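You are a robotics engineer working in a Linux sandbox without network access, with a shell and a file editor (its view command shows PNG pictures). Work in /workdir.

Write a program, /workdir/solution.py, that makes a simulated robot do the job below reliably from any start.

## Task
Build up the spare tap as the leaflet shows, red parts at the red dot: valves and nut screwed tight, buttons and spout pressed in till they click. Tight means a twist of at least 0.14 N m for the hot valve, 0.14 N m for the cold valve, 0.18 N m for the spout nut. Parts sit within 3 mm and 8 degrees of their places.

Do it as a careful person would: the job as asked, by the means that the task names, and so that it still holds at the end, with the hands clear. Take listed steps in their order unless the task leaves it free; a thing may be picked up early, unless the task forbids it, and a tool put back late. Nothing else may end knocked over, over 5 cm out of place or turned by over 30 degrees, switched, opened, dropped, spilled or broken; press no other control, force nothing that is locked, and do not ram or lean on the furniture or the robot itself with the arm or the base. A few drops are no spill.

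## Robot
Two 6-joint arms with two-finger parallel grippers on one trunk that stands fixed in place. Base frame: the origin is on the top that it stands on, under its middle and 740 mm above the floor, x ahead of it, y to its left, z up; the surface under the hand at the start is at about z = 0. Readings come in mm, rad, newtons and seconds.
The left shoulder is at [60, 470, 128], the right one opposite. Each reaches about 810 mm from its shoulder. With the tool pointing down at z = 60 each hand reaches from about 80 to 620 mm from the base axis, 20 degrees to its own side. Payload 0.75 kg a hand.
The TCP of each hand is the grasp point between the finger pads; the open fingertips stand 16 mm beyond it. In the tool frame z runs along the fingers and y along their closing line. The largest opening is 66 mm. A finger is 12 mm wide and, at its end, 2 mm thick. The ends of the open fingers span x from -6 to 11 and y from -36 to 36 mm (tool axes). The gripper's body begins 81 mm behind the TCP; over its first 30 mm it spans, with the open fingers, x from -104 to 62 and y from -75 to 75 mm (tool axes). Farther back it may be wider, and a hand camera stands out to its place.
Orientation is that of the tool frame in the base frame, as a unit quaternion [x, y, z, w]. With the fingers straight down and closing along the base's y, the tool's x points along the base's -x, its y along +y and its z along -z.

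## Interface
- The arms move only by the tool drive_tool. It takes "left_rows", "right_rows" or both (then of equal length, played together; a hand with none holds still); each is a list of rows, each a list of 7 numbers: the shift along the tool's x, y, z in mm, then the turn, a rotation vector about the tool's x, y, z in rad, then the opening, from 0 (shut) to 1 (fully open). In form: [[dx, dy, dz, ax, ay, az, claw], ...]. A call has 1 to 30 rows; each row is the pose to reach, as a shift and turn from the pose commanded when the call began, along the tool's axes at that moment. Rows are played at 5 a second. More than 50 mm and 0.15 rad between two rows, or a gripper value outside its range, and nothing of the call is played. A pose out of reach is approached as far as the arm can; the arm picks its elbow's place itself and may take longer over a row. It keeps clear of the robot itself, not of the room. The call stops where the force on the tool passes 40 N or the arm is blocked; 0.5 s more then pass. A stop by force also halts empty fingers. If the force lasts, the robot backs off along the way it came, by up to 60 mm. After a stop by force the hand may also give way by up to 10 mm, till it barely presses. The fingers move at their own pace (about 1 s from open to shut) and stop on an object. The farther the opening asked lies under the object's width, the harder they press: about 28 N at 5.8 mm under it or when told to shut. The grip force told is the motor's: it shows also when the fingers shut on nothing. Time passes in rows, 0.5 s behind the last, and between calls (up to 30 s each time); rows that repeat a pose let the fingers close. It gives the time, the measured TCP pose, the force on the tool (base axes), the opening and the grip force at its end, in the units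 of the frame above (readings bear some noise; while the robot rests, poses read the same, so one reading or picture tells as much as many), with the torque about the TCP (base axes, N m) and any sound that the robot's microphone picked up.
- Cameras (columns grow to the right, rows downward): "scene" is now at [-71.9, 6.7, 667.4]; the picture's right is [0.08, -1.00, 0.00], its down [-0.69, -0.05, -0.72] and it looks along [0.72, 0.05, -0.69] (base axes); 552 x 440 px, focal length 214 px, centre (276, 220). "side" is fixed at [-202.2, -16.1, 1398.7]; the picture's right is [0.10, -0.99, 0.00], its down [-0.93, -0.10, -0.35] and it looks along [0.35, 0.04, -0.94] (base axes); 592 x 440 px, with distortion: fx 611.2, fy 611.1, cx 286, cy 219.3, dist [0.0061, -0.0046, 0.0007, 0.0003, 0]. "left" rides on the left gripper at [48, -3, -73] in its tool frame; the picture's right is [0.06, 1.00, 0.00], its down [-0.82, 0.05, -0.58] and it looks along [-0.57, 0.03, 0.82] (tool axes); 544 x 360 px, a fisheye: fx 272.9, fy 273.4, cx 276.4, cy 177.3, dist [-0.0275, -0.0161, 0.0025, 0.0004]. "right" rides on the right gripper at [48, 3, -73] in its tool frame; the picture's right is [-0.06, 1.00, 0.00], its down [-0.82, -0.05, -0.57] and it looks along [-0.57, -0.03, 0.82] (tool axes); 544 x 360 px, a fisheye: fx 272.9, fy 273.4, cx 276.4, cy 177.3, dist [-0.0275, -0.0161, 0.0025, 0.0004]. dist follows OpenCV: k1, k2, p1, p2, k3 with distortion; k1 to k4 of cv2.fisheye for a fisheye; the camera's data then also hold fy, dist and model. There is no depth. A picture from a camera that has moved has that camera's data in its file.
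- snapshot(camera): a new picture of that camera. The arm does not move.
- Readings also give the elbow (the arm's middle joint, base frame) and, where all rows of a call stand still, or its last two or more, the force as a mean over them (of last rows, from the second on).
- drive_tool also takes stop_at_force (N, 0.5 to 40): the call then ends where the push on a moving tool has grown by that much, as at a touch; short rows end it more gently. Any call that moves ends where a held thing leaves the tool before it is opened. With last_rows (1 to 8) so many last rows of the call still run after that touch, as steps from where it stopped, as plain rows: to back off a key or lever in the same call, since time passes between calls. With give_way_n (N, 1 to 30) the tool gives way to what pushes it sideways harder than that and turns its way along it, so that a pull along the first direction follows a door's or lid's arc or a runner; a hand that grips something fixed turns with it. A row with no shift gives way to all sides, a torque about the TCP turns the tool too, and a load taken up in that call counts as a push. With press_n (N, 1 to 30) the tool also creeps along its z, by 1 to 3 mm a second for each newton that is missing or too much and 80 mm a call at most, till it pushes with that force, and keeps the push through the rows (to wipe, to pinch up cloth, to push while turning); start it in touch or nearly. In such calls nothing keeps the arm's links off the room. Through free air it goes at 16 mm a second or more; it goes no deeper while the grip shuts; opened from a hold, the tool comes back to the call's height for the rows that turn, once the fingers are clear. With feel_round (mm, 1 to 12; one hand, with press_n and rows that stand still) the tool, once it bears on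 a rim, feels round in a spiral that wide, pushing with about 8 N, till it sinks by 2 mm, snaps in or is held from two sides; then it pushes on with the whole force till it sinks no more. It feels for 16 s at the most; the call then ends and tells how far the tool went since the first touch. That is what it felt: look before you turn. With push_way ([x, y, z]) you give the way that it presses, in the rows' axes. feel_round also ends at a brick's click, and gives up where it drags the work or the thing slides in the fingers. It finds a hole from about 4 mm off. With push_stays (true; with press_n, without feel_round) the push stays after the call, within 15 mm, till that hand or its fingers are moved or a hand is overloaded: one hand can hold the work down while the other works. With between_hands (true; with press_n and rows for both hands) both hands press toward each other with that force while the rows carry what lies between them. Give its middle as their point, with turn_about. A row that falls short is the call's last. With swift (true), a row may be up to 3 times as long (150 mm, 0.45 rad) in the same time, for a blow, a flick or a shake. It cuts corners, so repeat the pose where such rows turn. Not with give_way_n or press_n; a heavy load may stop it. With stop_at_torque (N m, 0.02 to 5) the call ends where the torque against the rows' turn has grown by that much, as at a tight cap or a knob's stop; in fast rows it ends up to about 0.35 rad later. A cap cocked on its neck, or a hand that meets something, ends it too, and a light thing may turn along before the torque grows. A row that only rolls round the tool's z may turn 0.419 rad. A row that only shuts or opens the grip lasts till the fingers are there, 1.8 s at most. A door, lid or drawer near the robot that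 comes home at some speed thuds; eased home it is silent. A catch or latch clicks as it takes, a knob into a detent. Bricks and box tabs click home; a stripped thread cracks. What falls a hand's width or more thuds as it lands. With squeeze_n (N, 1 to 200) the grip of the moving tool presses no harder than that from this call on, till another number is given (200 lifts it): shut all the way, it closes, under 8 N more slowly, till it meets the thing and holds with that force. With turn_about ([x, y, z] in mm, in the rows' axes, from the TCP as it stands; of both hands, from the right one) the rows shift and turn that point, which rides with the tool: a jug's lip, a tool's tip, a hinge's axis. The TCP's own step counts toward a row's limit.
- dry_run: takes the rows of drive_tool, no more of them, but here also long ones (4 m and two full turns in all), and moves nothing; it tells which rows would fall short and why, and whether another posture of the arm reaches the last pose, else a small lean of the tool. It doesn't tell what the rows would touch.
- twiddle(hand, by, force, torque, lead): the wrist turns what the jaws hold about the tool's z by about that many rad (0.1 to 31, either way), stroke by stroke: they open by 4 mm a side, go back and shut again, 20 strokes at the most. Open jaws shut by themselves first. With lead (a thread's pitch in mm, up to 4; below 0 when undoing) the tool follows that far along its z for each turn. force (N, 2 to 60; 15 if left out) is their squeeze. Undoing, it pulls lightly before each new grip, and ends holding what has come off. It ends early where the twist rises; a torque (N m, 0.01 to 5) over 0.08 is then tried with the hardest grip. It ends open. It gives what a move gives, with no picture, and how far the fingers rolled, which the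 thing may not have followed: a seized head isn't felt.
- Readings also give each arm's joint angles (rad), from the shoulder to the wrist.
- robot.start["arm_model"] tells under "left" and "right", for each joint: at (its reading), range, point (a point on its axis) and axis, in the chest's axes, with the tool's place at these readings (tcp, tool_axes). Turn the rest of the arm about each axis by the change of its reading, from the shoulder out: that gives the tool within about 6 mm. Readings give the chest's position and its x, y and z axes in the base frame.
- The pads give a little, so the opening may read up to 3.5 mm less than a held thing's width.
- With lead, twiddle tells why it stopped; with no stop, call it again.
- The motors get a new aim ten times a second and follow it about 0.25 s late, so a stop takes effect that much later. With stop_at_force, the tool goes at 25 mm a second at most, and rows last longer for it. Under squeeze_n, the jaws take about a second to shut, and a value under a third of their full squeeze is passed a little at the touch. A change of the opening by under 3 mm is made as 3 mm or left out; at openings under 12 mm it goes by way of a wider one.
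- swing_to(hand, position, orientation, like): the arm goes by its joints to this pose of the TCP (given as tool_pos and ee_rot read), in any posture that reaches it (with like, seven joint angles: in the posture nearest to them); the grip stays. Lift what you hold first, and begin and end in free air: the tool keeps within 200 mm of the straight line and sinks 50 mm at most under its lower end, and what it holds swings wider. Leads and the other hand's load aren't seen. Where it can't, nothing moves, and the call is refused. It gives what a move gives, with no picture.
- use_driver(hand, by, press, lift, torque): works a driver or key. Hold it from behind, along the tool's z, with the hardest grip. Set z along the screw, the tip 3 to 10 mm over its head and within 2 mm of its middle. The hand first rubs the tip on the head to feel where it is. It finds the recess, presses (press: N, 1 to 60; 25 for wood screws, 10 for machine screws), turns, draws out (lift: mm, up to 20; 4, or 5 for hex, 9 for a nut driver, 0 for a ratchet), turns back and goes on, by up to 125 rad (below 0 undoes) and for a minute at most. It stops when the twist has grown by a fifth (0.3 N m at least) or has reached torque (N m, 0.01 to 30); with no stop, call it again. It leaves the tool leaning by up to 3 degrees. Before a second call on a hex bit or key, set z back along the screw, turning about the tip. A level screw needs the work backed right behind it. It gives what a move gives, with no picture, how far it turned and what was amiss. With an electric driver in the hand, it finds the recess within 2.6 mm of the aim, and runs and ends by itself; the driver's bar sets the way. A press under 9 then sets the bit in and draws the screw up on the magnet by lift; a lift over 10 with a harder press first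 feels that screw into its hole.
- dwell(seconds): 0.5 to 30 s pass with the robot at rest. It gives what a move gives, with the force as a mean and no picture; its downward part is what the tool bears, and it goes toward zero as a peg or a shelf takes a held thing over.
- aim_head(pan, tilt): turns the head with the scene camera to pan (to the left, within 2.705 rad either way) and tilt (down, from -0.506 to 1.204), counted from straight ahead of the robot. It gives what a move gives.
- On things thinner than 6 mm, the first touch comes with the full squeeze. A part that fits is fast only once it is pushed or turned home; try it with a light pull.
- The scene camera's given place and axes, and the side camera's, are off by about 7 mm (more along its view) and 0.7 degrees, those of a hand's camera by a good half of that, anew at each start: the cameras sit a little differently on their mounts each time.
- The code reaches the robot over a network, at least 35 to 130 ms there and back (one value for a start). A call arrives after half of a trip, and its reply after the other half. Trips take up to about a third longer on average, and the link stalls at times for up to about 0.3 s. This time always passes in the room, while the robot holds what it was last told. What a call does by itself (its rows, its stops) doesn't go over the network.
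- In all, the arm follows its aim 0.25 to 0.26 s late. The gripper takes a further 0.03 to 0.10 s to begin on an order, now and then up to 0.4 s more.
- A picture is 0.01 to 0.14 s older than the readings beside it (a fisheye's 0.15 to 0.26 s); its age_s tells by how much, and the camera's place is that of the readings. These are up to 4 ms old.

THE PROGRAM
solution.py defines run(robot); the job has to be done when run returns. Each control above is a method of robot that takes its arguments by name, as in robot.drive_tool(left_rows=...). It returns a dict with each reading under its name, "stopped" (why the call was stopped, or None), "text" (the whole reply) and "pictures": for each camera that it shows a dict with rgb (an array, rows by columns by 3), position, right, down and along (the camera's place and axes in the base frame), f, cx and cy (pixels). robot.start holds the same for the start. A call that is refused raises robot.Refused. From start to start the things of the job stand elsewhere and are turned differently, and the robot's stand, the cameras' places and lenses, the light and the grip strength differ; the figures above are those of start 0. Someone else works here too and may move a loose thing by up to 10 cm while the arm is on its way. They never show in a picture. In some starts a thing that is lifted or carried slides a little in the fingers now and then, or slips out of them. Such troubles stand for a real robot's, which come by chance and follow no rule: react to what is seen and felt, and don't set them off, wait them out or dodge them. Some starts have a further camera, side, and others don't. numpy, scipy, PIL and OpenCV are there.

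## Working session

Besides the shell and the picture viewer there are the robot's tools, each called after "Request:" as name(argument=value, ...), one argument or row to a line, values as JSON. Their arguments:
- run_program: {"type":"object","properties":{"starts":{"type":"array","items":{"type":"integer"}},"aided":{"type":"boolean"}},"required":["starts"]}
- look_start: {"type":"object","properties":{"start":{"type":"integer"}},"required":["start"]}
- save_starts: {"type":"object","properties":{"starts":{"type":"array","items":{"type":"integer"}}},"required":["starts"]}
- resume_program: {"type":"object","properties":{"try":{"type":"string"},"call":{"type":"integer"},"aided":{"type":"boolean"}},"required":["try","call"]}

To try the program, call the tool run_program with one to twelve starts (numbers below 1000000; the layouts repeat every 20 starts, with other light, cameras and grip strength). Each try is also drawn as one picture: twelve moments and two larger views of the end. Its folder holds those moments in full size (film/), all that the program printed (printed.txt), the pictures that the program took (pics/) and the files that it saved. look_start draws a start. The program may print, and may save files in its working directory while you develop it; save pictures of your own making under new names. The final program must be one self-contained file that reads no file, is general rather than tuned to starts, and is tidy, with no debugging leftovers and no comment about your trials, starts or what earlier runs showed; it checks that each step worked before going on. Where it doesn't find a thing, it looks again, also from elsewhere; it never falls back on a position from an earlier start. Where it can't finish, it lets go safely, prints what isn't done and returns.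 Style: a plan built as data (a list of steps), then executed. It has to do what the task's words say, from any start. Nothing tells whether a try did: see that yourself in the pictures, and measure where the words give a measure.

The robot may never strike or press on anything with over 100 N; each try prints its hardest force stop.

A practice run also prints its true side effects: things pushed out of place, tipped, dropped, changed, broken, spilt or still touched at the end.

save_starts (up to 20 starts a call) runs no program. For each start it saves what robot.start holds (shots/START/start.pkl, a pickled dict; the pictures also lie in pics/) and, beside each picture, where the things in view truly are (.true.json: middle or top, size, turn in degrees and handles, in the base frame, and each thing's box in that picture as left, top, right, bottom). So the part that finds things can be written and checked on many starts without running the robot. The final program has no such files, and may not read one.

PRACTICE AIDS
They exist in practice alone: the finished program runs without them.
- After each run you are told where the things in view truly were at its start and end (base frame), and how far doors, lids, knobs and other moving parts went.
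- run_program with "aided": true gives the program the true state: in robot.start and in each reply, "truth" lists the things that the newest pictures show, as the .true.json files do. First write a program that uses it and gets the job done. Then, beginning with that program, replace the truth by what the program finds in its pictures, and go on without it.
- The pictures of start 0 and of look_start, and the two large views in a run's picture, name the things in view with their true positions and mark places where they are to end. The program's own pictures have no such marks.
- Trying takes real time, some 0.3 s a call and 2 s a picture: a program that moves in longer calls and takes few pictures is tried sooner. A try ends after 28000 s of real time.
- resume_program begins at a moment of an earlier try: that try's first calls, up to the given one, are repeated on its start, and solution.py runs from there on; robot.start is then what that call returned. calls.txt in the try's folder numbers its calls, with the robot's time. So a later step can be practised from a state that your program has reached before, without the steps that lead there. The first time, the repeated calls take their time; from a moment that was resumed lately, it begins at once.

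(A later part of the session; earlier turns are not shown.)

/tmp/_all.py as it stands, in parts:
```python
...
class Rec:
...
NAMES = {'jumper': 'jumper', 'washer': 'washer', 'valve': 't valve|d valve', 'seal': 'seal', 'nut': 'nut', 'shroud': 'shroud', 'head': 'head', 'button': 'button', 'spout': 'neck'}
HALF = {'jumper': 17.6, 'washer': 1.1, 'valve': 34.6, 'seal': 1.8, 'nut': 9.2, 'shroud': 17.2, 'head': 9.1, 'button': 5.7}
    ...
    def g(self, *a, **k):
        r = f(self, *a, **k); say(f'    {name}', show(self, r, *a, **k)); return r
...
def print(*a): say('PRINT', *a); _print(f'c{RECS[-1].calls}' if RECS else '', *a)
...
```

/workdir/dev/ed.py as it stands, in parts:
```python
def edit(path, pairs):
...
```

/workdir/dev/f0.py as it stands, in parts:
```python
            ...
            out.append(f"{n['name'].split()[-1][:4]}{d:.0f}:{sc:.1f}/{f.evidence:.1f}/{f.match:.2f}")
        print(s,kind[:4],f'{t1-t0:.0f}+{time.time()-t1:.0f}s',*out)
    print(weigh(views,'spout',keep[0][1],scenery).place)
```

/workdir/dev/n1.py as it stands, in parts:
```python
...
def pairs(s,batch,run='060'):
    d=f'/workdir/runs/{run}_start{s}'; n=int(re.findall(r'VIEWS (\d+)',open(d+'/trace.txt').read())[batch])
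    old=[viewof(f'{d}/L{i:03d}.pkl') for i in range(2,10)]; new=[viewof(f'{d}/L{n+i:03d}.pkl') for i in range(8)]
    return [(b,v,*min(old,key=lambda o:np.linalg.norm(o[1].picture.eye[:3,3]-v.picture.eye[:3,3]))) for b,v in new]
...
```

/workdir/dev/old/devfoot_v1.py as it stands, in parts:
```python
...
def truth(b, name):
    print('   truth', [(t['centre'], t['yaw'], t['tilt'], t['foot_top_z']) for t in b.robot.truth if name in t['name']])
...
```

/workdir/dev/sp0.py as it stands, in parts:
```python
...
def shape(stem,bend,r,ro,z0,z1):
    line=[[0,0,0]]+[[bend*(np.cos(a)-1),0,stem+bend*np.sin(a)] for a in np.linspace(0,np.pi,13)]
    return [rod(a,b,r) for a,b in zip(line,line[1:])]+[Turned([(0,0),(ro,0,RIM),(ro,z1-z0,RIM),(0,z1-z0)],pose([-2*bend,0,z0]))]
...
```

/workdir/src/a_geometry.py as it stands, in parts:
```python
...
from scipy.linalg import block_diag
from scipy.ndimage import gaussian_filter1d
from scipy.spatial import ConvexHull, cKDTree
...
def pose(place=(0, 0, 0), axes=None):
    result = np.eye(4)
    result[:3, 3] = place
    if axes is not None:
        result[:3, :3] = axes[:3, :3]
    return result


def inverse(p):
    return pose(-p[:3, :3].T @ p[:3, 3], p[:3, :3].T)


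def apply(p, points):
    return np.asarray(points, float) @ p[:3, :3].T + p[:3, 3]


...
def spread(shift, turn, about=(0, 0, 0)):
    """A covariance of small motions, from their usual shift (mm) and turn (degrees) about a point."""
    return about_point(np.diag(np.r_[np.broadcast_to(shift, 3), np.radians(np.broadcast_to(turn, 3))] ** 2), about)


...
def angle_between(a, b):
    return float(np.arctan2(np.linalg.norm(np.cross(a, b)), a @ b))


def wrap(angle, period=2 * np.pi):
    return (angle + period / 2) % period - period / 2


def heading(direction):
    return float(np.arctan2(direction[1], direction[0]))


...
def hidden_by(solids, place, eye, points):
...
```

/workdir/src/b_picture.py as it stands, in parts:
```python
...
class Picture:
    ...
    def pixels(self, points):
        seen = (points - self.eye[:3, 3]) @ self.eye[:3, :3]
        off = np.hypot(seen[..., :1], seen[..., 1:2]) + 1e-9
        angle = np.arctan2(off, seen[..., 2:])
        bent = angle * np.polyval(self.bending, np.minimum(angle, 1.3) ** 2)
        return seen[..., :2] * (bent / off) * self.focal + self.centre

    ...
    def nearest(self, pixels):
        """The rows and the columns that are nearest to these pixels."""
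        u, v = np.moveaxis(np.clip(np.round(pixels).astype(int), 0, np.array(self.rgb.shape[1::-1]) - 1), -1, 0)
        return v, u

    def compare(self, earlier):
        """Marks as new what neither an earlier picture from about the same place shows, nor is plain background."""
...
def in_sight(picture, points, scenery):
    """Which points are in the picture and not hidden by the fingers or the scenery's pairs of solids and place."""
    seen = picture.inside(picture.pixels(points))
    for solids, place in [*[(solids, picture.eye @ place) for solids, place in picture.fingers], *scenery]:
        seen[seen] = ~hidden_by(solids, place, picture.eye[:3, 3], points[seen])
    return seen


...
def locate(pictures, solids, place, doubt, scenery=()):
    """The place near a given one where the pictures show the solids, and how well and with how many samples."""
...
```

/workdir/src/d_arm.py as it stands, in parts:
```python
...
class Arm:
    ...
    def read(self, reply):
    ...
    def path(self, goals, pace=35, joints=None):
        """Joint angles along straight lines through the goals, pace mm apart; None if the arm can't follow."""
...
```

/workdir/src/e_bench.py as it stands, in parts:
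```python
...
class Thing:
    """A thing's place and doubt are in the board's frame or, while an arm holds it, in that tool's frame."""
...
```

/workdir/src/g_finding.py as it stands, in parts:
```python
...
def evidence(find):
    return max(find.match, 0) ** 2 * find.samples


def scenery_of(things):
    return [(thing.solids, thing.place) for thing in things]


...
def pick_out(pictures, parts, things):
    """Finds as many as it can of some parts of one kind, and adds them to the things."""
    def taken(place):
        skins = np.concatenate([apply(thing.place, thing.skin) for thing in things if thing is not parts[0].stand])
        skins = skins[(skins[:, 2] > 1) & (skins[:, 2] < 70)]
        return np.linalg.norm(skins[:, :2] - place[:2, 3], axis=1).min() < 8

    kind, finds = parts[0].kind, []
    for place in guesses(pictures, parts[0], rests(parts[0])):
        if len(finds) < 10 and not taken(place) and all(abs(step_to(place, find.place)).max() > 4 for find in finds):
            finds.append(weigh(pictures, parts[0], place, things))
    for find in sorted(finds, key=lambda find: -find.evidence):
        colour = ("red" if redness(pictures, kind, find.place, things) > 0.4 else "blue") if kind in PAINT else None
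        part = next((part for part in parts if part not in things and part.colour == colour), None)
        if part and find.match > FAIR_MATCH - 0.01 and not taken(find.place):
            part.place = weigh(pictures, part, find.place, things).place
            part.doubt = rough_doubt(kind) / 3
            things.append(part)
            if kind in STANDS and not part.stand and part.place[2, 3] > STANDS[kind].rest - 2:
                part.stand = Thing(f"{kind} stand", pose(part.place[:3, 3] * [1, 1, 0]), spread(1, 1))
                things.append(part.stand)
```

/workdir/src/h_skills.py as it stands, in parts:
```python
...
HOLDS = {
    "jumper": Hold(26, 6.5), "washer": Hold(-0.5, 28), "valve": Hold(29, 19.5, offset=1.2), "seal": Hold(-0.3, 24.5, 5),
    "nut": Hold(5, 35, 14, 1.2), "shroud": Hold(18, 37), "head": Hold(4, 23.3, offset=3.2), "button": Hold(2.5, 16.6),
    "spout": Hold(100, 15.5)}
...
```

```bash
cd /workdir/dev && cat lib.py f1.py n1.py b.sh y1.py x25.py devfoot.py
```

```text
import glob,pickle,sys,os,time
_src=''.join(open(f).read() for f in sorted(glob.glob('/workdir/src/[a-y]_*.py')))+open('/workdir/dev/devfoot.py').read()
open('/tmp/_all.py','w').write(_src)
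exec(compile(_src,'/tmp/_all.py','exec'))
Bench.look=_look
class Fake:
    Refused=Exception
    def __init__(s,n=0): s.start=pickle.load(open(f'/workdir/shots/{n}/start.pkl','rb'))
_B=[]
def loadlook(f,when='after'):
    r=pickle.load(open(f,'rb')); shot=dict(r['shot']); shot['rgb']=cv2.imdecode(shot['rgb'],1); c=Picture(shot)
    if not _B: _B.append(Bench(Fake()))
    b=copy.copy(_B[0]); b.calibration=copy.copy(b.calibration); b.arms={k:copy.copy(a) for k,a in b.arms.items()}
    for a in b.arms.values(): a.calibration=b.calibration
    set_state(b,r[when]); a=b.arms[r['side']]; c.eye=r['eye'] if when=='after' else a.tool()@a.mount; c.name=f.split('/')[-1][:-4]+' '+r['side']; c.rec=r; c.fingers=[(finger_shape(a.width),inverse(a.mount))]
    return b,a,c
def loadsnap(f):
    r=pickle.load(open(f,'rb')); h=list(r['pictures'])[0]; c=Picture(r['pictures'][h]); c.truth=r.get('truth'); c.state=r.get('state'); c.hand=h; c.name=f.split('/')[-1][:-4]
    c.told=c.eye.copy()
    return c
def toolpose(st,h): return pose(st[h+'_tool_pos'],Rotation.from_quat(st[h+'_ee_rot']).as_matrix())
def draw(c,rowsets,S=2,crop=None,flip=True,label=None,gamma=0.8):
    rgb=(255*(c.rgb/255.)**gamma).astype(np.uint8)
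    im=cv2.resize(rgb,None,fx=S,fy=S,interpolation=cv2.INTER_CUBIC)
    cols=[(0,255,0),(255,0,255),(0,255,255),(255,255,0)]
    for k,rows in enumerate(rowsets):
        P=rows[:,0] if rows.ndim==3 else rows
        for u in (c.pixels(P)+0.5)*S-0.5:
            if abs(u).max()<5000: cv2.circle(im,tuple(np.round(u*8).astype(int)),7 if S>2 else 4,cols[k%4],-1,cv2.LINE_AA,3)
    if crop: im=im[int(crop[1]*S):int(crop[3]*S),int(crop[0]*S):int(crop[2]*S)]
    im=np.ascontiguousarray(im[::-1,::-1] if flip else im)
    cv2.putText(im,label or getattr(c,'name',''),(3,14),0,0.45,(255,255,0),1,cv2.LINE_AA)
    return im
def overlay(b,a,c,**kw):
    s=Sighting.__new__(Sighting); s.arm,s.picture,s.places=a,c,{t:t.place for t in b.things}; o=s.outlines(b.things); e=[np.zeros((0,3,3))]
    return draw(c,[np.concatenate(e+[r for t,r in o.items() if not t.holder]),np.concatenate(e+[r for t,r in o.items() if t.holder])],**kw)
def sheet(ims,cols,out='/workdir/v/a.png'):
    h=max(i.shape[0] for i in ims); w=max(i.shape[1] for i in ims)
    W=np.zeros((h*((len(ims)+cols-1)//cols),w*cols,3),np.uint8)
    for k,i in enumerate(ims): W[k//cols*h:k//cols*h+i.shape[0],k%cols*w:k%cols*w+i.shape[1]]=i
    cv2.imwrite(out,W[...,::-1])

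def viewof(f):
    b,a,c=loadlook(f); return b,c
from lib import *
for s in sys.argv[1:]:
    views=[]
    for i in (2,3,4,5):
        b,v=viewof(f'/workdir/runs/049_start{s}/L{i:03d}.pkl'); views.append(v)
    truth=pickle.load(open(f'/workdir/runs/049_start{s}/truth.pkl','rb')); o=v.picture.rec['origin']; out=[]; t0=time.time()
    for kind,cols in [('shroud',[None]*2),('head',[None]*2),('nut',[None]),('valve',['red','blue']),('seal',[None]),('washer',[None]*2),('jumper',[None]*2),('button',['red','blue']),('spout',[None])]:
        parts=[Thing(kind,colour=c) for c in cols]; pick_out(views,parts,b.things)
        for p in parts:
            if p not in b.things: out.append(f'{kind} MISSING'); continue
            t=true_of(b,p,truth,o); d=t[0]-Z*HALF.get(kind,0)-p.place[:3,3]
            out.append(f'{kind[:3]}{np.hypot(*d[:2]):.1f},{d[2]:.0f}'+(f' {p.colour}{redness(views,kind,p.place,b.things[:2]):.1f}' if p.colour else '') if kind!='spout' else f'spout{p.place[:3,3]}{np.degrees(rotvec(p.place))}')
    print(s,f'{time.time()-t0:.0f}s',*out,'dots',[redness(views,'dot',b.body.place@pose([0,y,0]),b.things).round(1) for y in (43,-43)])
from lib import *
import re
def pairs(s,batch,run='060'):
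    d=f'/workdir/runs/{run}_start{s}'; n=int(re.findall(r'VIEWS (\d+)',open(d+'/trace.txt').read())[batch])
    old=[viewof(f'{d}/L{i:03d}.pkl') for i in range(2,10)]; new=[viewof(f'{d}/L{n+i:03d}.pkl') for i in range(8)]
    return [(b,v,*min(old,key=lambda o:np.linalg.norm(o[1].picture.eye[:3,3]-v.picture.eye[:3,3]))) for b,v in new]
def change(now,before):
    h,w=now.rgb.shape[:2]; rays=now.rays(np.mgrid[:w,:h].T)
    eye=now.eye[:3,3]; pts=eye+rays*((20-eye[2])/np.minimum(rays[...,2:],-0.1))
    old=before.sample(before.pixels(pts)); old+=np.median(now.tone-old,axis=(0,1))
    k=np.ones((3,3),np.uint8)
    d=np.maximum(np.maximum(now.tone-cv2.dilate(old,k),cv2.erode(old,k)-now.tone),0)
    return np.linalg.norm(d,axis=-1)
if __name__=='__main__':
  ims=[]
  for s,i in ((28,2),(31,5),(39,3),(26,4)):
    b,v,ob,o=pairs(s,0)[i]; print(step_to(o.picture.eye,v.picture.eye)*[1,1,1,57,57,57])
    d=change(v.picture,o.picture)
    ims+=[draw(o.picture,[],S=1),draw(v.picture,[],S=1),np.repeat(np.clip(d*700,0,255).astype(np.uint8)[::-1,::-1,None],3,2)]
  sheet(ims,3)
#!/bin/bash
# usage: dev/b.sh dev/yN.py ["(run, checkpoint[, last])"]
cd /workdir
cat src/[a-y]_*.py dev/devfoot.py $1 > solution.py
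echo "import glob; RESUME = ${2:-None}" >> solution.py
python3 -m py_compile solution.py
def steps(f, spare, hot, first=0, last=99, part=None):
    b = f.bench; _back = Fitter.back_off; count = [0]
    def back_off(self, p):
        count[0] += 1; checkpoint(f, f'{n}_{count[0]}', spare, hot, p); _back(self, p)
    Fitter.back_off = back_off
    for n, step in list(enumerate(PLAN))[first:last]:
        port = step.port * hot
        if part is None:
            checkpoint(f, n, spare, hot)
            part = min((p for p in spare if (p.kind, p.colour) == (step.kind, step.colour)), key=lambda p: abs(p.place[1, 3] - port)); spare.remove(part)
        say('STEP', n, step.text); FOCUS[0] = part
        carry_out(f, step, part, port); part = None
    checkpoint(f, last, spare, hot); f.park(); print('done', NL[0], 'looks')
def experiment(robot):
    if RESUME:
        f, spare, hot, part = restore(robot, glob.glob(f'/workdir/runs/{RESUME[0]}*')[0] + f'/ck_{RESUME[1]}.pkl'); FOCUS[0] = part
        if part: f.back_off(part); part.holder or f.find_again(part)
        return steps(f, spare, hot, int(str(RESUME[1]).split('_')[0]), *(RESUME[2:] or [99]), part=part)
    for t in robot.start.get('truth', []):
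        if t['name'] == 'mixer body': ORIGIN[0] = np.array([t['centre'][0] - 37, t['centre'][1], 24.])
    f = Fitter(Rec(robot)); spare = [Thing(step.kind, colour=step.colour) for step in PLAN]
    hot = f.survey(spare); say('SURVEY', hot, [(t.kind, t.place[:3, 3]) for t in spare])
    steps(f, spare, hot, 0, LAST)
LAST = 99
def drop_on_way(f, part, port, rng, share):
    arm, fit = f.arm, FITS[part.kind]
    yaw, _ = f.best_spot(arm, part, port, part.place)
    goal = f.spot(port, fit.top + 14, yaw) @ inverse(part.place)
    if share > 1:
        f.travel(goal); f.watch_load(part)
        if share > 1.2: arm.move(f.spot(port, fit.top + 7, yaw) @ inverse(part.place), pace=10)
        arm.release(arm.width + 6)
    else:
        path = f.room().route(goal, arm.width); k = int(share * len(path)); w = arm.width; drive = arm.robot.drive_tool
        class R:
            def drive_tool(s, **kw):
                for row in kw[arm.side + '_rows'][k:]: row[6] = (w + 6) / 66
                return drive(**kw)
        keep, arm.robot = arm.robot, R()
        try: arm.follow(path)
        except Setback as e: say('stop', e)
        arm.robot = keep; arm.opening = w + 6
    part.hand_to(None)
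def experiment(robot):
    for t in robot.start.get('truth', []):
        if t['name'] == 'mixer body': ORIGIN[0] = np.array([t['centre'][0] - 37, t['centre'][1], 24.])
    f = Fitter(Rec(robot)); spare = [Thing(step.kind, colour=step.colour) for step in PLAN]
    hot = f.survey(spare); rng = np.random.default_rng(int(abs(robot.start['pictures']['left']['f']) * 10))
    for spot in ROUNDS[1]: f.overview(spot)
    checkpoint(f, 0, spare, hot)
    for n, step in enumerate(PLAN):
        port = step.port * hot
        part = min((p for p in spare if (p.kind, p.colour) == (step.kind, step.colour)), key=lambda p: abs(p.place[1, 3] - port)); spare.remove(part); FOCUS[0] = part
        share = rng.uniform(0, 1.4 if n < 8 else 0.8)
        try:
            f.fetch(part, port); drop_on_way(f, part, port, rng, share); f.bench.things.remove(part)
            f.arm.move(f.room().above(f.arm.tool(), 140))
            say('DROP', n, part.kind, round(share, 2))
        except Setback as e:
            print(part.kind, 'setback', e); f.back_off(part)
            if part.holder: f.arm.release(60); part.hand_to(None)
            if part in f.bench.things: f.bench.things.remove(part)
        if n in (7, 14):
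            FOCUS[0] = None; say('VIEWS', NL[0])
            for spot in sorted(ROUNDS[0] + ROUNDS[1], key=lambda s: -s[1] * f.arm.leftward): f.overview(spot)
    f.park(); f.bench.robot.snapshot(camera='scene')
    say('END', f.bench.robot.truth)


# ======================= development only =======================
import pickle, os, time, copy, sys, traceback
np.set_printoptions(precision=1, suppress=True, linewidth=200)
VERB = [1]; NL = [0]; RECS = []; LOG = []
def say(*a):
    LOG.append(' '.join(str(x) for x in a))
    if RECS: open('trace.txt', 'a').write(LOG[-1] + '\n')
class Rec:
    """robot proxy that logs all calls"""
    def __init__(s, robot, start=None):
        s._r = robot; s.start = start or robot.start; s.Refused = robot.Refused; s.calls = 0; s.log = []; s.truth = robot.start.get('truth'); s.t = 0; s.shot = robot.start['pictures'].get('left'); s.known = {}; RECS.append(s)
    def __getattr__(s, name):
        f = getattr(s._r, name)
        def call(**kw):
            t0 = time.time(); r = f(**kw); s.calls += 1; r['wall'] = time.time() - t0
            s.log.append((name, kw, {k: v for k, v in r.items() if k not in ('pictures', 'text')}))
            if 'truth' in r: s.truth = r['truth']
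            if 't' in r: s.t = r['t']
            if name == 'snapshot': s.shot = r['pictures'][kw['camera']]
            extra = [l for l in r.get('text', '').split('\n') if name != 'snapshot' and l and not l.startswith(('t:', 'left', 'right', 'chest', 'head pan', 'stops so far'))]
            if extra or r.get('stopped'): say(f'   [{s.calls} {name}] ' + ' | '.join(extra))
            return r
        return call
ARMF = ('joints', 'width', 'mount', 'aim', 'opening', 'droop', 'adrift', 'sounds', 'force', 'torque')
def state_of(b):
    return dict(things=[(t.kind, t.colour, t.place.copy(), t.doubt.copy(), t.holder and t.holder.side, t.match) for t in b.things], stands={i: b.things.index(t.stand) for i, t in enumerate(b.things) if t.stand},
                arms={k: {f: copy.deepcopy(getattr(a, f)) for f in ARMF} for k, a in b.arms.items()},
                cal=(b.calibration.base.copy(), b.calibration.state.copy(), b.calibration.doubt.copy()))
def set_state(b, st):
    b.things = []
    for kind, colour, place, doubt, holder, seen in st['things']:
        t = Thing(kind, place.copy(), doubt.copy(), colour); t.holder = holder and b.arms[holder]; t.match = seen; b.things.append(t)
    b.board, b.body = b.things[:2]
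    for i, k in st.get('stands', {}).items(): b.things[i].stand = b.things[k]
    for k, a in b.arms.items():
        for f in ARMF: setattr(a, f, copy.deepcopy(st['arms'][k][f]))
    b.calibration.base, b.calibration.state, b.calibration.doubt = (x.copy() for x in st['cal'])
_look = Bench.look
FOCUS = [None]
NAMES = {'jumper': 'jumper', 'washer': 'washer', 'valve': 't valve|d valve', 'seal': 'seal', 'nut': 'nut', 'shroud': 'shroud', 'head': 'head', 'button': 'button', 'spout': 'neck'}
HALF = {'jumper': 17.6, 'washer': 1.1, 'valve': 34.6, 'seal': 1.8, 'nut': 9.2, 'shroud': 17.2, 'head': 9.1, 'button': 5.7}
def true_of(b, part, truth=None, origin=None):
    """nearest true thing of that kind: centre in the board's frame, yaw, tilt"""
    truth = truth or b.robot.truth
    if not truth: return None
    origin = ORIGIN[0] if origin is None else origin
    c = [(np.array(t['centre']) - origin, t['yaw'], t['tilt']) for t in truth if any(n in t['name'] for n in NAMES[part.kind].split('|'))]
    return min(c, key=lambda x: np.linalg.norm(x[0] - part.where()[:3, 3]), default=None)
ORIGIN = [np.zeros(3)]
def look(self, arm, picture=None, **kw):
    if picture is not None and self.robot.calls == 0: self.robot.shot = self.robot.start['pictures'][arm.side]
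    picture = picture or self.snapshot(arm)
    before = state_of(self); e0 = arm.tool(); t0 = time.process_time()
    s = _look(self, arm, picture, **kw)
    d = step_to(e0, arm.tool()); p = FOCUS[0]
    shot = dict(self.robot.shot); ok, shot['rgb'] = cv2.imencode('.png', picture.rgb)
    pickle.dump(dict(shot=shot, side=arm.side, before=before, after=state_of(self), eye=picture.eye, match=s.match, truth=self.robot.truth, call=self.robot.calls, origin=ORIGIN[0],
                     focus=self.things.index(p) if p in self.things else None, matches={self.things.index(t): (m, s.samples[t]) for t, m in s.matches.items()}), open(f'L{NL[0]:03d}.pkl', 'wb'))
    line = f'  L{NL[0]} {arm.side[0]} c{self.robot.calls} m{s.match:.2f} corr{d[:3]} F{arm.force} cpu{time.process_time()-t0:.1f}'
    if p is not None:
        W = p.where(); t = true_of(self, p)
        line += f' | {p.kind} m{s.matches.get(p, 0):.2f}/{s.samples.get(p, 0)} at{W[:3,3]} tilt{np.degrees(W[:2,2])} yaw{np.degrees(heading(W[:3,0])):.0f}'
        if p.holder: line += f' hand{p.place[:3,3]}'
        if t: line += f' true{t[0] - Z * HALF.get(p.kind, 0)} {t[1]} {t[2]}'
    say(line); NL[0] += 1
    return s
Bench.look = look
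def traced(cls, name, show=lambda *a, **k: ''):
    f = getattr(cls, name)
    def g(self, *a, **k):
        r = f(self, *a, **k); say(f'    {name}', show(self, r, *a, **k)); return r
    setattr(cls, name, g)
def yaw_of(T): return np.degrees(heading(-T[:3, 0]))
traced(Arm, 'jaws', lambda s, r, *a, **k: f'{a[0]} -> {s.width} grip {s.robot.log[-1][2][s.side + "_gripper_force"]}')
traced(Arm, 'trim', lambda s, r, g, p, *a, **k: f'{r} c{s.robot.calls} miss{s.miss(g, p)[:3]}')
traced(Arm, 'peck', lambda s, r, st, p, *a, **k: f'c{s.robot.calls} step{st[:3]} -> {apply(s.tool(), p)} F{s.force}')
traced(Arm, 'roll', lambda s, r, a, *x, **k: f'{a:.3f} q{s.joints[5]:.3f} twist {s.twist():.2f} w{s.width} F{s.force}')
traced(Arm, 'bear', lambda s, r, f, p: f'{f[2]:.0f} F{s.force} T{10*s.torque} at{apply(s.tool(), p)} w{s.width}')
traced(Fitter, 'travel', lambda s, r, g: f'{s.arm.side[0]} c{s.arm.robot.calls} to{g[:3,3]} yaw{yaw_of(g):.0f} miss{s.arm.miss(g, Z)[:3]} elbow{s.arm.joints[2]:.2f}')
def down(p, yaw=0): return pose(p, rot(Z * np.radians(yaw)) @ DOWN)
def lean(p, yaw, tilt): return pose(p, rot(Z * np.radians(yaw)) @ rot(-Y * np.radians(tilt)) @ DOWN)
def checkpoint(f, name, spare, hot, part=None):
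    b = f.bench; st = state_of(b); st.update(calls=b.robot.calls, start={k: v for k, v in b.robot.start.items()}, NL=NL[0], origin=ORIGIN[0], arm=f.arm and f.arm.side,
        spare=[b.things.index(t) for t in spare], hot=hot, part=b.things.index(part) if part in b.things else None, fitted={k: b.things.index(t) for k, t in getattr(f, 'fitted', {}).items()})
    st['start']['pictures'] = {k: v for k, v in st['start']['pictures'].items() if k != 'side'}
    pickle.dump(st, open(f'ck_{name}.pkl', 'wb')); say('checkpoint', name, 'after call', b.robot.calls)
def restore(robot, path):
    st = pickle.load(open(path, 'rb'))
    f = Fitter(Rec(robot, st['start'])); b = f.bench; set_state(b, st); b.robot.calls = st['calls']; NL[0] = st['NL']; ORIGIN[0] = st['origin']
    f.arm = st['arm'] and b.arms[st['arm']]; f.fitted = {k: b.things[i] for k, i in st.get('fitted', {}).items()}
    return f, [b.things[i] for i in st['spare']], st['hot'], st['part'] and b.things[st['part']]
_print = print
def print(*a): say('PRINT', *a); _print(f'c{RECS[-1].calls}' if RECS else '', *a)
real_run = run
def run(robot):
    t0 = time.time()
    try: experiment(robot)
    except Exception: print(traceback.format_exc()[-500:].replace('^', '').replace('~', ''))
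    finally:
        print('wall', round(time.time() - t0), 'cpu', round(time.process_time()))
        if RECS: pickle.dump(RECS[-1].log, open('log.pkl', 'wb'))
```

```bash
cd /workdir && export OMP_NUM_THREADS=1 OPENBLAS_NUM_THREADS=1 && cat dev/ed.py && python3 - <<'E'
import sys; sys.path.insert(0,'dev')
from ed import edit
edit('src/g_finding.py',[("sorted(finds, key=lambda find: -find.evidence)","sorted(finds, key=evidence, reverse=True)")])
edit('dev/f1.py',[("v.picture.rec","v.rec")])
s=open('dev/n1.py').read().replace('.picture',''); open('dev/n1.py','w').write(s)
E
ls runs | grep -E '^049|^060|^059|^058'; cd dev; (python3 f1.py 0 3 & python3 f1.py 8 10; wait)
```

```text
def edit(path, pairs):
    path='/workdir/'+path; s=open(path).read()
    for a,b in pairs:
        if isinstance(a,tuple):
            assert s.count(a[0])==1,(path,a,s.count(a[0]))
            i=s.index(a[0]); j=s.index(a[1],i+1) if a[1] else len(s); s=s[:i]+b+s[j:]
        else:
            assert s.count(a)==1,(path,a,s.count(a)); s=s.replace(a,b)
    open(path,'w').write(s)
049_start1
049_start10
049_start11
049_start19
049_start3
049_start8
058_start21
058_start22
058_start23
058_start24
059_start25
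059_start26
059_start30
059_start34
060_start26
060_start28
060_start31
060_start39
 8 37s shr0.5,-0 shr0.8,-0 hea0.2,-0 hea0.6,-0 nut0.7,-0 val0.6,0 red1.4 val0.8,0 blue-0.6 sea0.3,0 was0.3,-0 was0.2,-0 jum0.5,0 jum0.3,0 but0.5,0 red1.7 but0.3,0 blue-0.7 spout[ 103.6 -239.3    1. ][ -1.4   0.6 -90.2] dots [np.float64(0.9), np.float64(-0.4)]
 10 36s shr0.3,-0 shr0.4,-0 hea0.4,-0 hea0.3,-0 nut0.5,-0 val0.4,0 red1.5 val0.9,0 blue-0.5 sea0.3,0 was0.5,-0 was0.3,-0 jum0.8,0 jum0.1,0 but0.2,0 red1.8 but0.2,0 blue-0.6 spout[ 108.3 -240.7    1. ][ -0.7  -0.6 -89.7] dots [np.float64(1.0), np.float64(-0.2)]Traceback (most recent call last):
  File "/workdir/dev/f1.py", line 5, in <module>
    b,v=viewof(f'/workdir/runs/049_start{s}/L{i:03d}.pkl'); views.append(v)
        ~~~~~~^^^^^^^^^^^^^^^^^^^^^^^^^^^^^^^^^^^^^^^^^^^^
  File "/workdir/dev/lib.py", line 44, in viewof
    b,a,c=loadlook(f); return b,c
          ~~~~~~~~^^^
  File "/workdir/dev/lib.py", line 11, in loadlook
    r=pickle.load(open(f,'rb')); shot=dict(r['shot']); shot['rgb']=cv2.imdecode(shot['rgb'],1); c=Picture(shot)
                  ~~~~^^^^^^^^
FileNotFoundError: [Errno 2] No such file or directory: '/workdir/runs/049_start0/L002.pkl'
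```

```bash
cd /workdir && export OMP_NUM_THREADS=1 OPENBLAS_NUM_THREADS=1 && cat >> src/g_finding.py <<'E'


# ---------------------------------------------------------------------------
# Finding a part that has got away, however it lies: by what is new in the pictures
# ---------------------------------------------------------------------------

CELL, CORNER, CELLS = 4.0, np.array([-260, -440, -23]), np.array([120, 220, 46])


def discount(picture, things):
    """Makes little of what is new in a picture where these things account for it."""
    eye, rays = picture.eye[:3, 3], picture.rays(np.indices(picture.rgb.shape[1::-1]).T)
    covered = np.zeros(picture.change.shape, np.uint8)
    for thing in things:
        covered |= hidden_by(thing.solids, thing.place, eye, eye + 900 * rays.reshape(-1, 3)).reshape(covered.shape)
    picture.change[cv2.dilate(covered, np.ones((5, 5))) > 0] *= 0.4


def novelty(pictures, points, scenery):
    """For each point, the sum of how new it looks in the pictures that show it, and their number."""
    seen = np.array([in_sight(picture, points, scenery) for picture in pictures])
    change = np.array([picture.change[picture.nearest(picture.pixels(points))] for picture in pictures])
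    return (seen * change).sum(0), seen.sum(0)


def unlikeness(part, a, b):
    """How far apart two places of a part are, in mm, where a turn about its axis counts only if it shows."""
    size = np.ptp(part.skin, axis=0)
    marks = [0 * Z, size[2] * Z] + [-size[0] * X] * (part.kind == "spout")
    turn = wrap(heading((inverse(a) @ b)[:3, 0]), np.pi / 2) * (part.kind == "head")
    return max(np.linalg.norm(apply(a, marks) - apply(b, marks), axis=1).max(),
               size[1] / 2 * max(abs(turn), np.linalg.norm(np.cross(a[:3, 2], b[:3, 2]))))


def new_places(pictures, part, scenery, chance):
    """Places at which the part fills space that looks new from all sides; the best first."""
    points = CORNER + CELL * np.indices(CELLS).reshape(3, -1).T
    hints = sum(picture.change[picture.nearest(picture.pixels(points))] for picture in pictures) > 0.7
    total, count = novelty(pictures, points[hints], scenery)
    space = np.zeros(CELLS)
    space.flat[hints] = total / (count + 0.7)
    middle = part.skin.mean(0)
    skin = chance.permutation(part.skin)[:80] - middle
    turns = Rotation.from_quat(chance.standard_normal((30000, 4)) * chance.choice([[1, 1, 1, 1], [0, 0, 1, 1]], 30000))
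    middles = chance.choice(points, len(turns), p=space.ravel() ** 6 / (space ** 6).sum()) - turns.apply(chance.choice(skin, len(turns)))
    scores = np.zeros(len(turns))
    for reach in np.linspace(1, 0.2, 12):
        tried_turns = Rotation.from_rotvec(chance.normal(0, 0.25 * reach, middles.shape)) * turns
        tried_middles = middles + chance.normal(0, 5 * reach, middles.shape)
        cells = (skin @ tried_turns.inv().as_matrix() + tried_middles[:, None] - CORNER) / CELL
        tried = map_coordinates(space, cells.T, order=1).mean(0)
        better = tried > scores
        turns[better], middles[better], scores[better] = tried_turns[better], tried_middles[better], tried[better]
        kept = np.argsort(-scores)[:int(0.8 * len(scores))]
        turns, middles, scores = turns[kept], middles[kept], scores[kept]
    new_places.debug = space, scores
    return [pose(place, axes) @ pose(-middle) for place, axes in zip(middles, turns.as_matrix())]
E
sed -i 's/from scipy.ndimage import gaussian_filter1d/from scipy.ndimage import gaussian_filter1d, map_coordinates/' src/a_geometry.py
cat > dev/n2.py <<'E'
from n1 import *
def case(s,batch):
    P=pairs(s,batch); b=P[-1][0]; pics=[]; truth={}
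    for _,v,_,o in P:
        v.compare(o); discount(v,[t for t in b.things if t.kind in HOLDS]); pics.append(v)
        for t in v.rec['truth']: truth[t['name'],round(t['centre'][0]/9),round(t['centre'][1]/9)]=t
    return b,pics,list(truth.values()),v.rec['origin']
def truths(kind,truth,o): return [(np.array(t['centre'])-o,t['tilt']) for t in truth if any(n in t['name'] for n in NAMES[kind].split('|'))]
def report(part,f,T):
    c=apply(f.place,Z*HALF[part.kind] if part.kind!='spout' else [-56,0,94]); t=min(T,key=lambda t:np.linalg.norm(t[0]-c))
    return f'{c.round()} tilt{np.degrees(angle_between(f.place[:3,2],Z)):.0f}/{t[1]:.0f} d{np.linalg.norm(t[0]-c):.0f} m{f.match:.2f}/{f.samples}'
if __name__=='__main__':
  for a in sys.argv[1:]:
    s,batch=map(int,a.split('_')); b,pics,truth,o=case(s,batch); sc=scenery_of(b.things)
    for kind in (['jumper','washer','valve','seal','nut'],['shroud','head','button','spout'])[batch]:
        part=Thing(kind); t0=time.time(); pl=new_places(pics,part,sc,np.random.default_rng(0)); t1=time.time(); T=truths(kind,truth,o)
        print(a,kind,'true',*[f'{c.round()} {t:.0f}' for c,t in T],f'{t1-t0:.0f}s'); got=[]; S=new_places.debug[1]
        for p,score in zip(pl,S):
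            if len(got)<30 and all(unlikeness(part,p,q)>8 for q,_ in got): got.append((p,score))
        F=[(locate(pics,part.solids,p,spread(2.5,8,p[:3,:3]@part.skin.mean(0)),sc),score) for p,score in got]; out=[]
        for k,(f,score) in sorted(enumerate(F),key=lambda f:-evidence(f[1][0])):
            if len(out)<3 and all(unlikeness(part,f.place,g.place)>5 for g in out):
                out.append(f); tot,cnt=novelty(pics,apply(f.place,part.skin),sc); print('    ',k,f's{score:.2f}',report(part,f,T),f'n{tot.sum()/(cnt.sum()+1):.2f}')
        print(f'     {time.time()-t1:.0f}s')
E
cd dev; (python3 n2.py 26_0 > /tmp/a.txt 2>&1 & python3 n2.py 28_0 > /tmp/b.txt 2>&1; wait); cat /tmp/a.txt /tmp/b.txt
```

```text
 26_0 jumper true [10. 75. 54.] 0 [ -48. -121.   18.] 0 3s
      27 s0.84 [-80.  -6.  30.] tilt15/0 d120 m0.17/217 n0.95
      2 s0.86 [-76.  -6.  26.] tilt10/0 d118 m0.15/229 n0.94
      23 s0.84 [-83.  -3.  24.] tilt26/0 d123 m0.15/228 n0.95
      2s
 26_0 washer true [-90.  99.  11.] 0 [-41. -84.   1.] 0 3s
      15 s0.84 [-78.   0.  15.] tilt47/0 d93 m0.13/284 n0.93
      24 s0.83 [-77.  -9.  15.] tilt50/0 d84 m0.12/287 n0.90
      16 s0.84 [-80.  -0.  13.] tilt152/0 d93 m0.12/244 n0.93
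      2s
 26_0 valve true [10. 75. 89.] 0 [  63. -138.   11.] 99 3s
      10 s0.76 [10. 76. 89.] tilt1/0 d1 m0.17/241 n0.92
      22 s0.75 [-77.   5.  37.] tilt18/0 d123 m0.12/250 n0.82
      27 s0.75 [-78.  -8.  29.] tilt28/0 d135 m0.11/258 n0.88
      2s
 26_0 seal true [ 7.  1. 66.] 23 3s
      27 s0.86 [-88.  -2.  12.] tilt64/23 d109 m0.20/80 n0.92
      12 s0.87 [-77.  -6.  22.] tilt48/23 d95 m0.13/139 n0.97
      11 s0.87 [-76.  -4.  15.] tilt37/23 d98 m0.11/154 n0.97
      2s
 26_0 nut true [-77.  -5.   9.] 0 3s
      22 s0.76 [-76.  -4.   9.] tilt7/0 d1 m0.22/466 n0.88
      10 s0.77 [-77.  -4.  19.] tilt179/0 d10 m0.33/176 n0.81
      29 s0.76 [-76.  -4.  19.] tilt161/0 d10 m0.30/184 n0.79
      2s
 28_0 jumper true [10. 74. 54.] 0 [ -47. -121.   18.] 0 3s
      10 s0.88 [  -9. -132.   12.] tilt126/0 d40 m0.17/184 n0.97
      19 s0.87 [ -10. -130.   12.] tilt138/0 d38 m0.16/184 n0.96
      2 s0.88 [  -3. -131.   13.] tilt122/0 d45 m0.16/185 n0.98
      2s
 28_0 washer true [-90. 101.  11.] 0 [ 10. -75.  57.] 0 3s
      8 s0.88 [   2. -120.   17.] tilt97/0 d61 m0.15/291 n0.96
      5 s0.88 [  -9. -124.   17.] tilt86/0 d66 m0.14/295 n0.94
      0 s0.89 [  -7. -130.   14.] tilt67/0 d71 m0.12/283 n0.97
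      2s
 28_0 valve true [-71. 195.  11.] 99 [ -12. -115.   24.] 64 3s
      14 s0.83 [-71. 195.  10.] tilt101/99 d1 m0.28/214 n0.97
      19 s0.83 [ -12. -114.   24.] tilt69/64 d1 m0.23/302 n0.94
      4 s0.84 [ -13. -114.   26.] tilt60/64 d2 m0.22/285 n0.95
      2s
 28_0 seal true [-47.  16.   2.] 0 3s
      4 s0.88 [  -9. -123.   18.] tilt84/0 d145 m0.17/114 n0.93
      8 s0.88 [   1. -121.   23.] tilt78/0 d146 m0.19/82 n0.95
      10 s0.88 [   4. -119.   16.] tilt73/0 d145 m0.19/66 n0.96
      2s
 28_0 nut true [-71. -12.   9.] 0 3s
      16 s0.84 [  -7. -123.   16.] tilt85/0 d128 m0.17/281 n0.96
      13 s0.84 [ -10. -123.   17.] tilt103/0 d127 m0.20/176 n0.95
      27 s0.83 [  -9. -123.   19.] tilt115/0 d128 m0.18/215 n0.94
      2s
```

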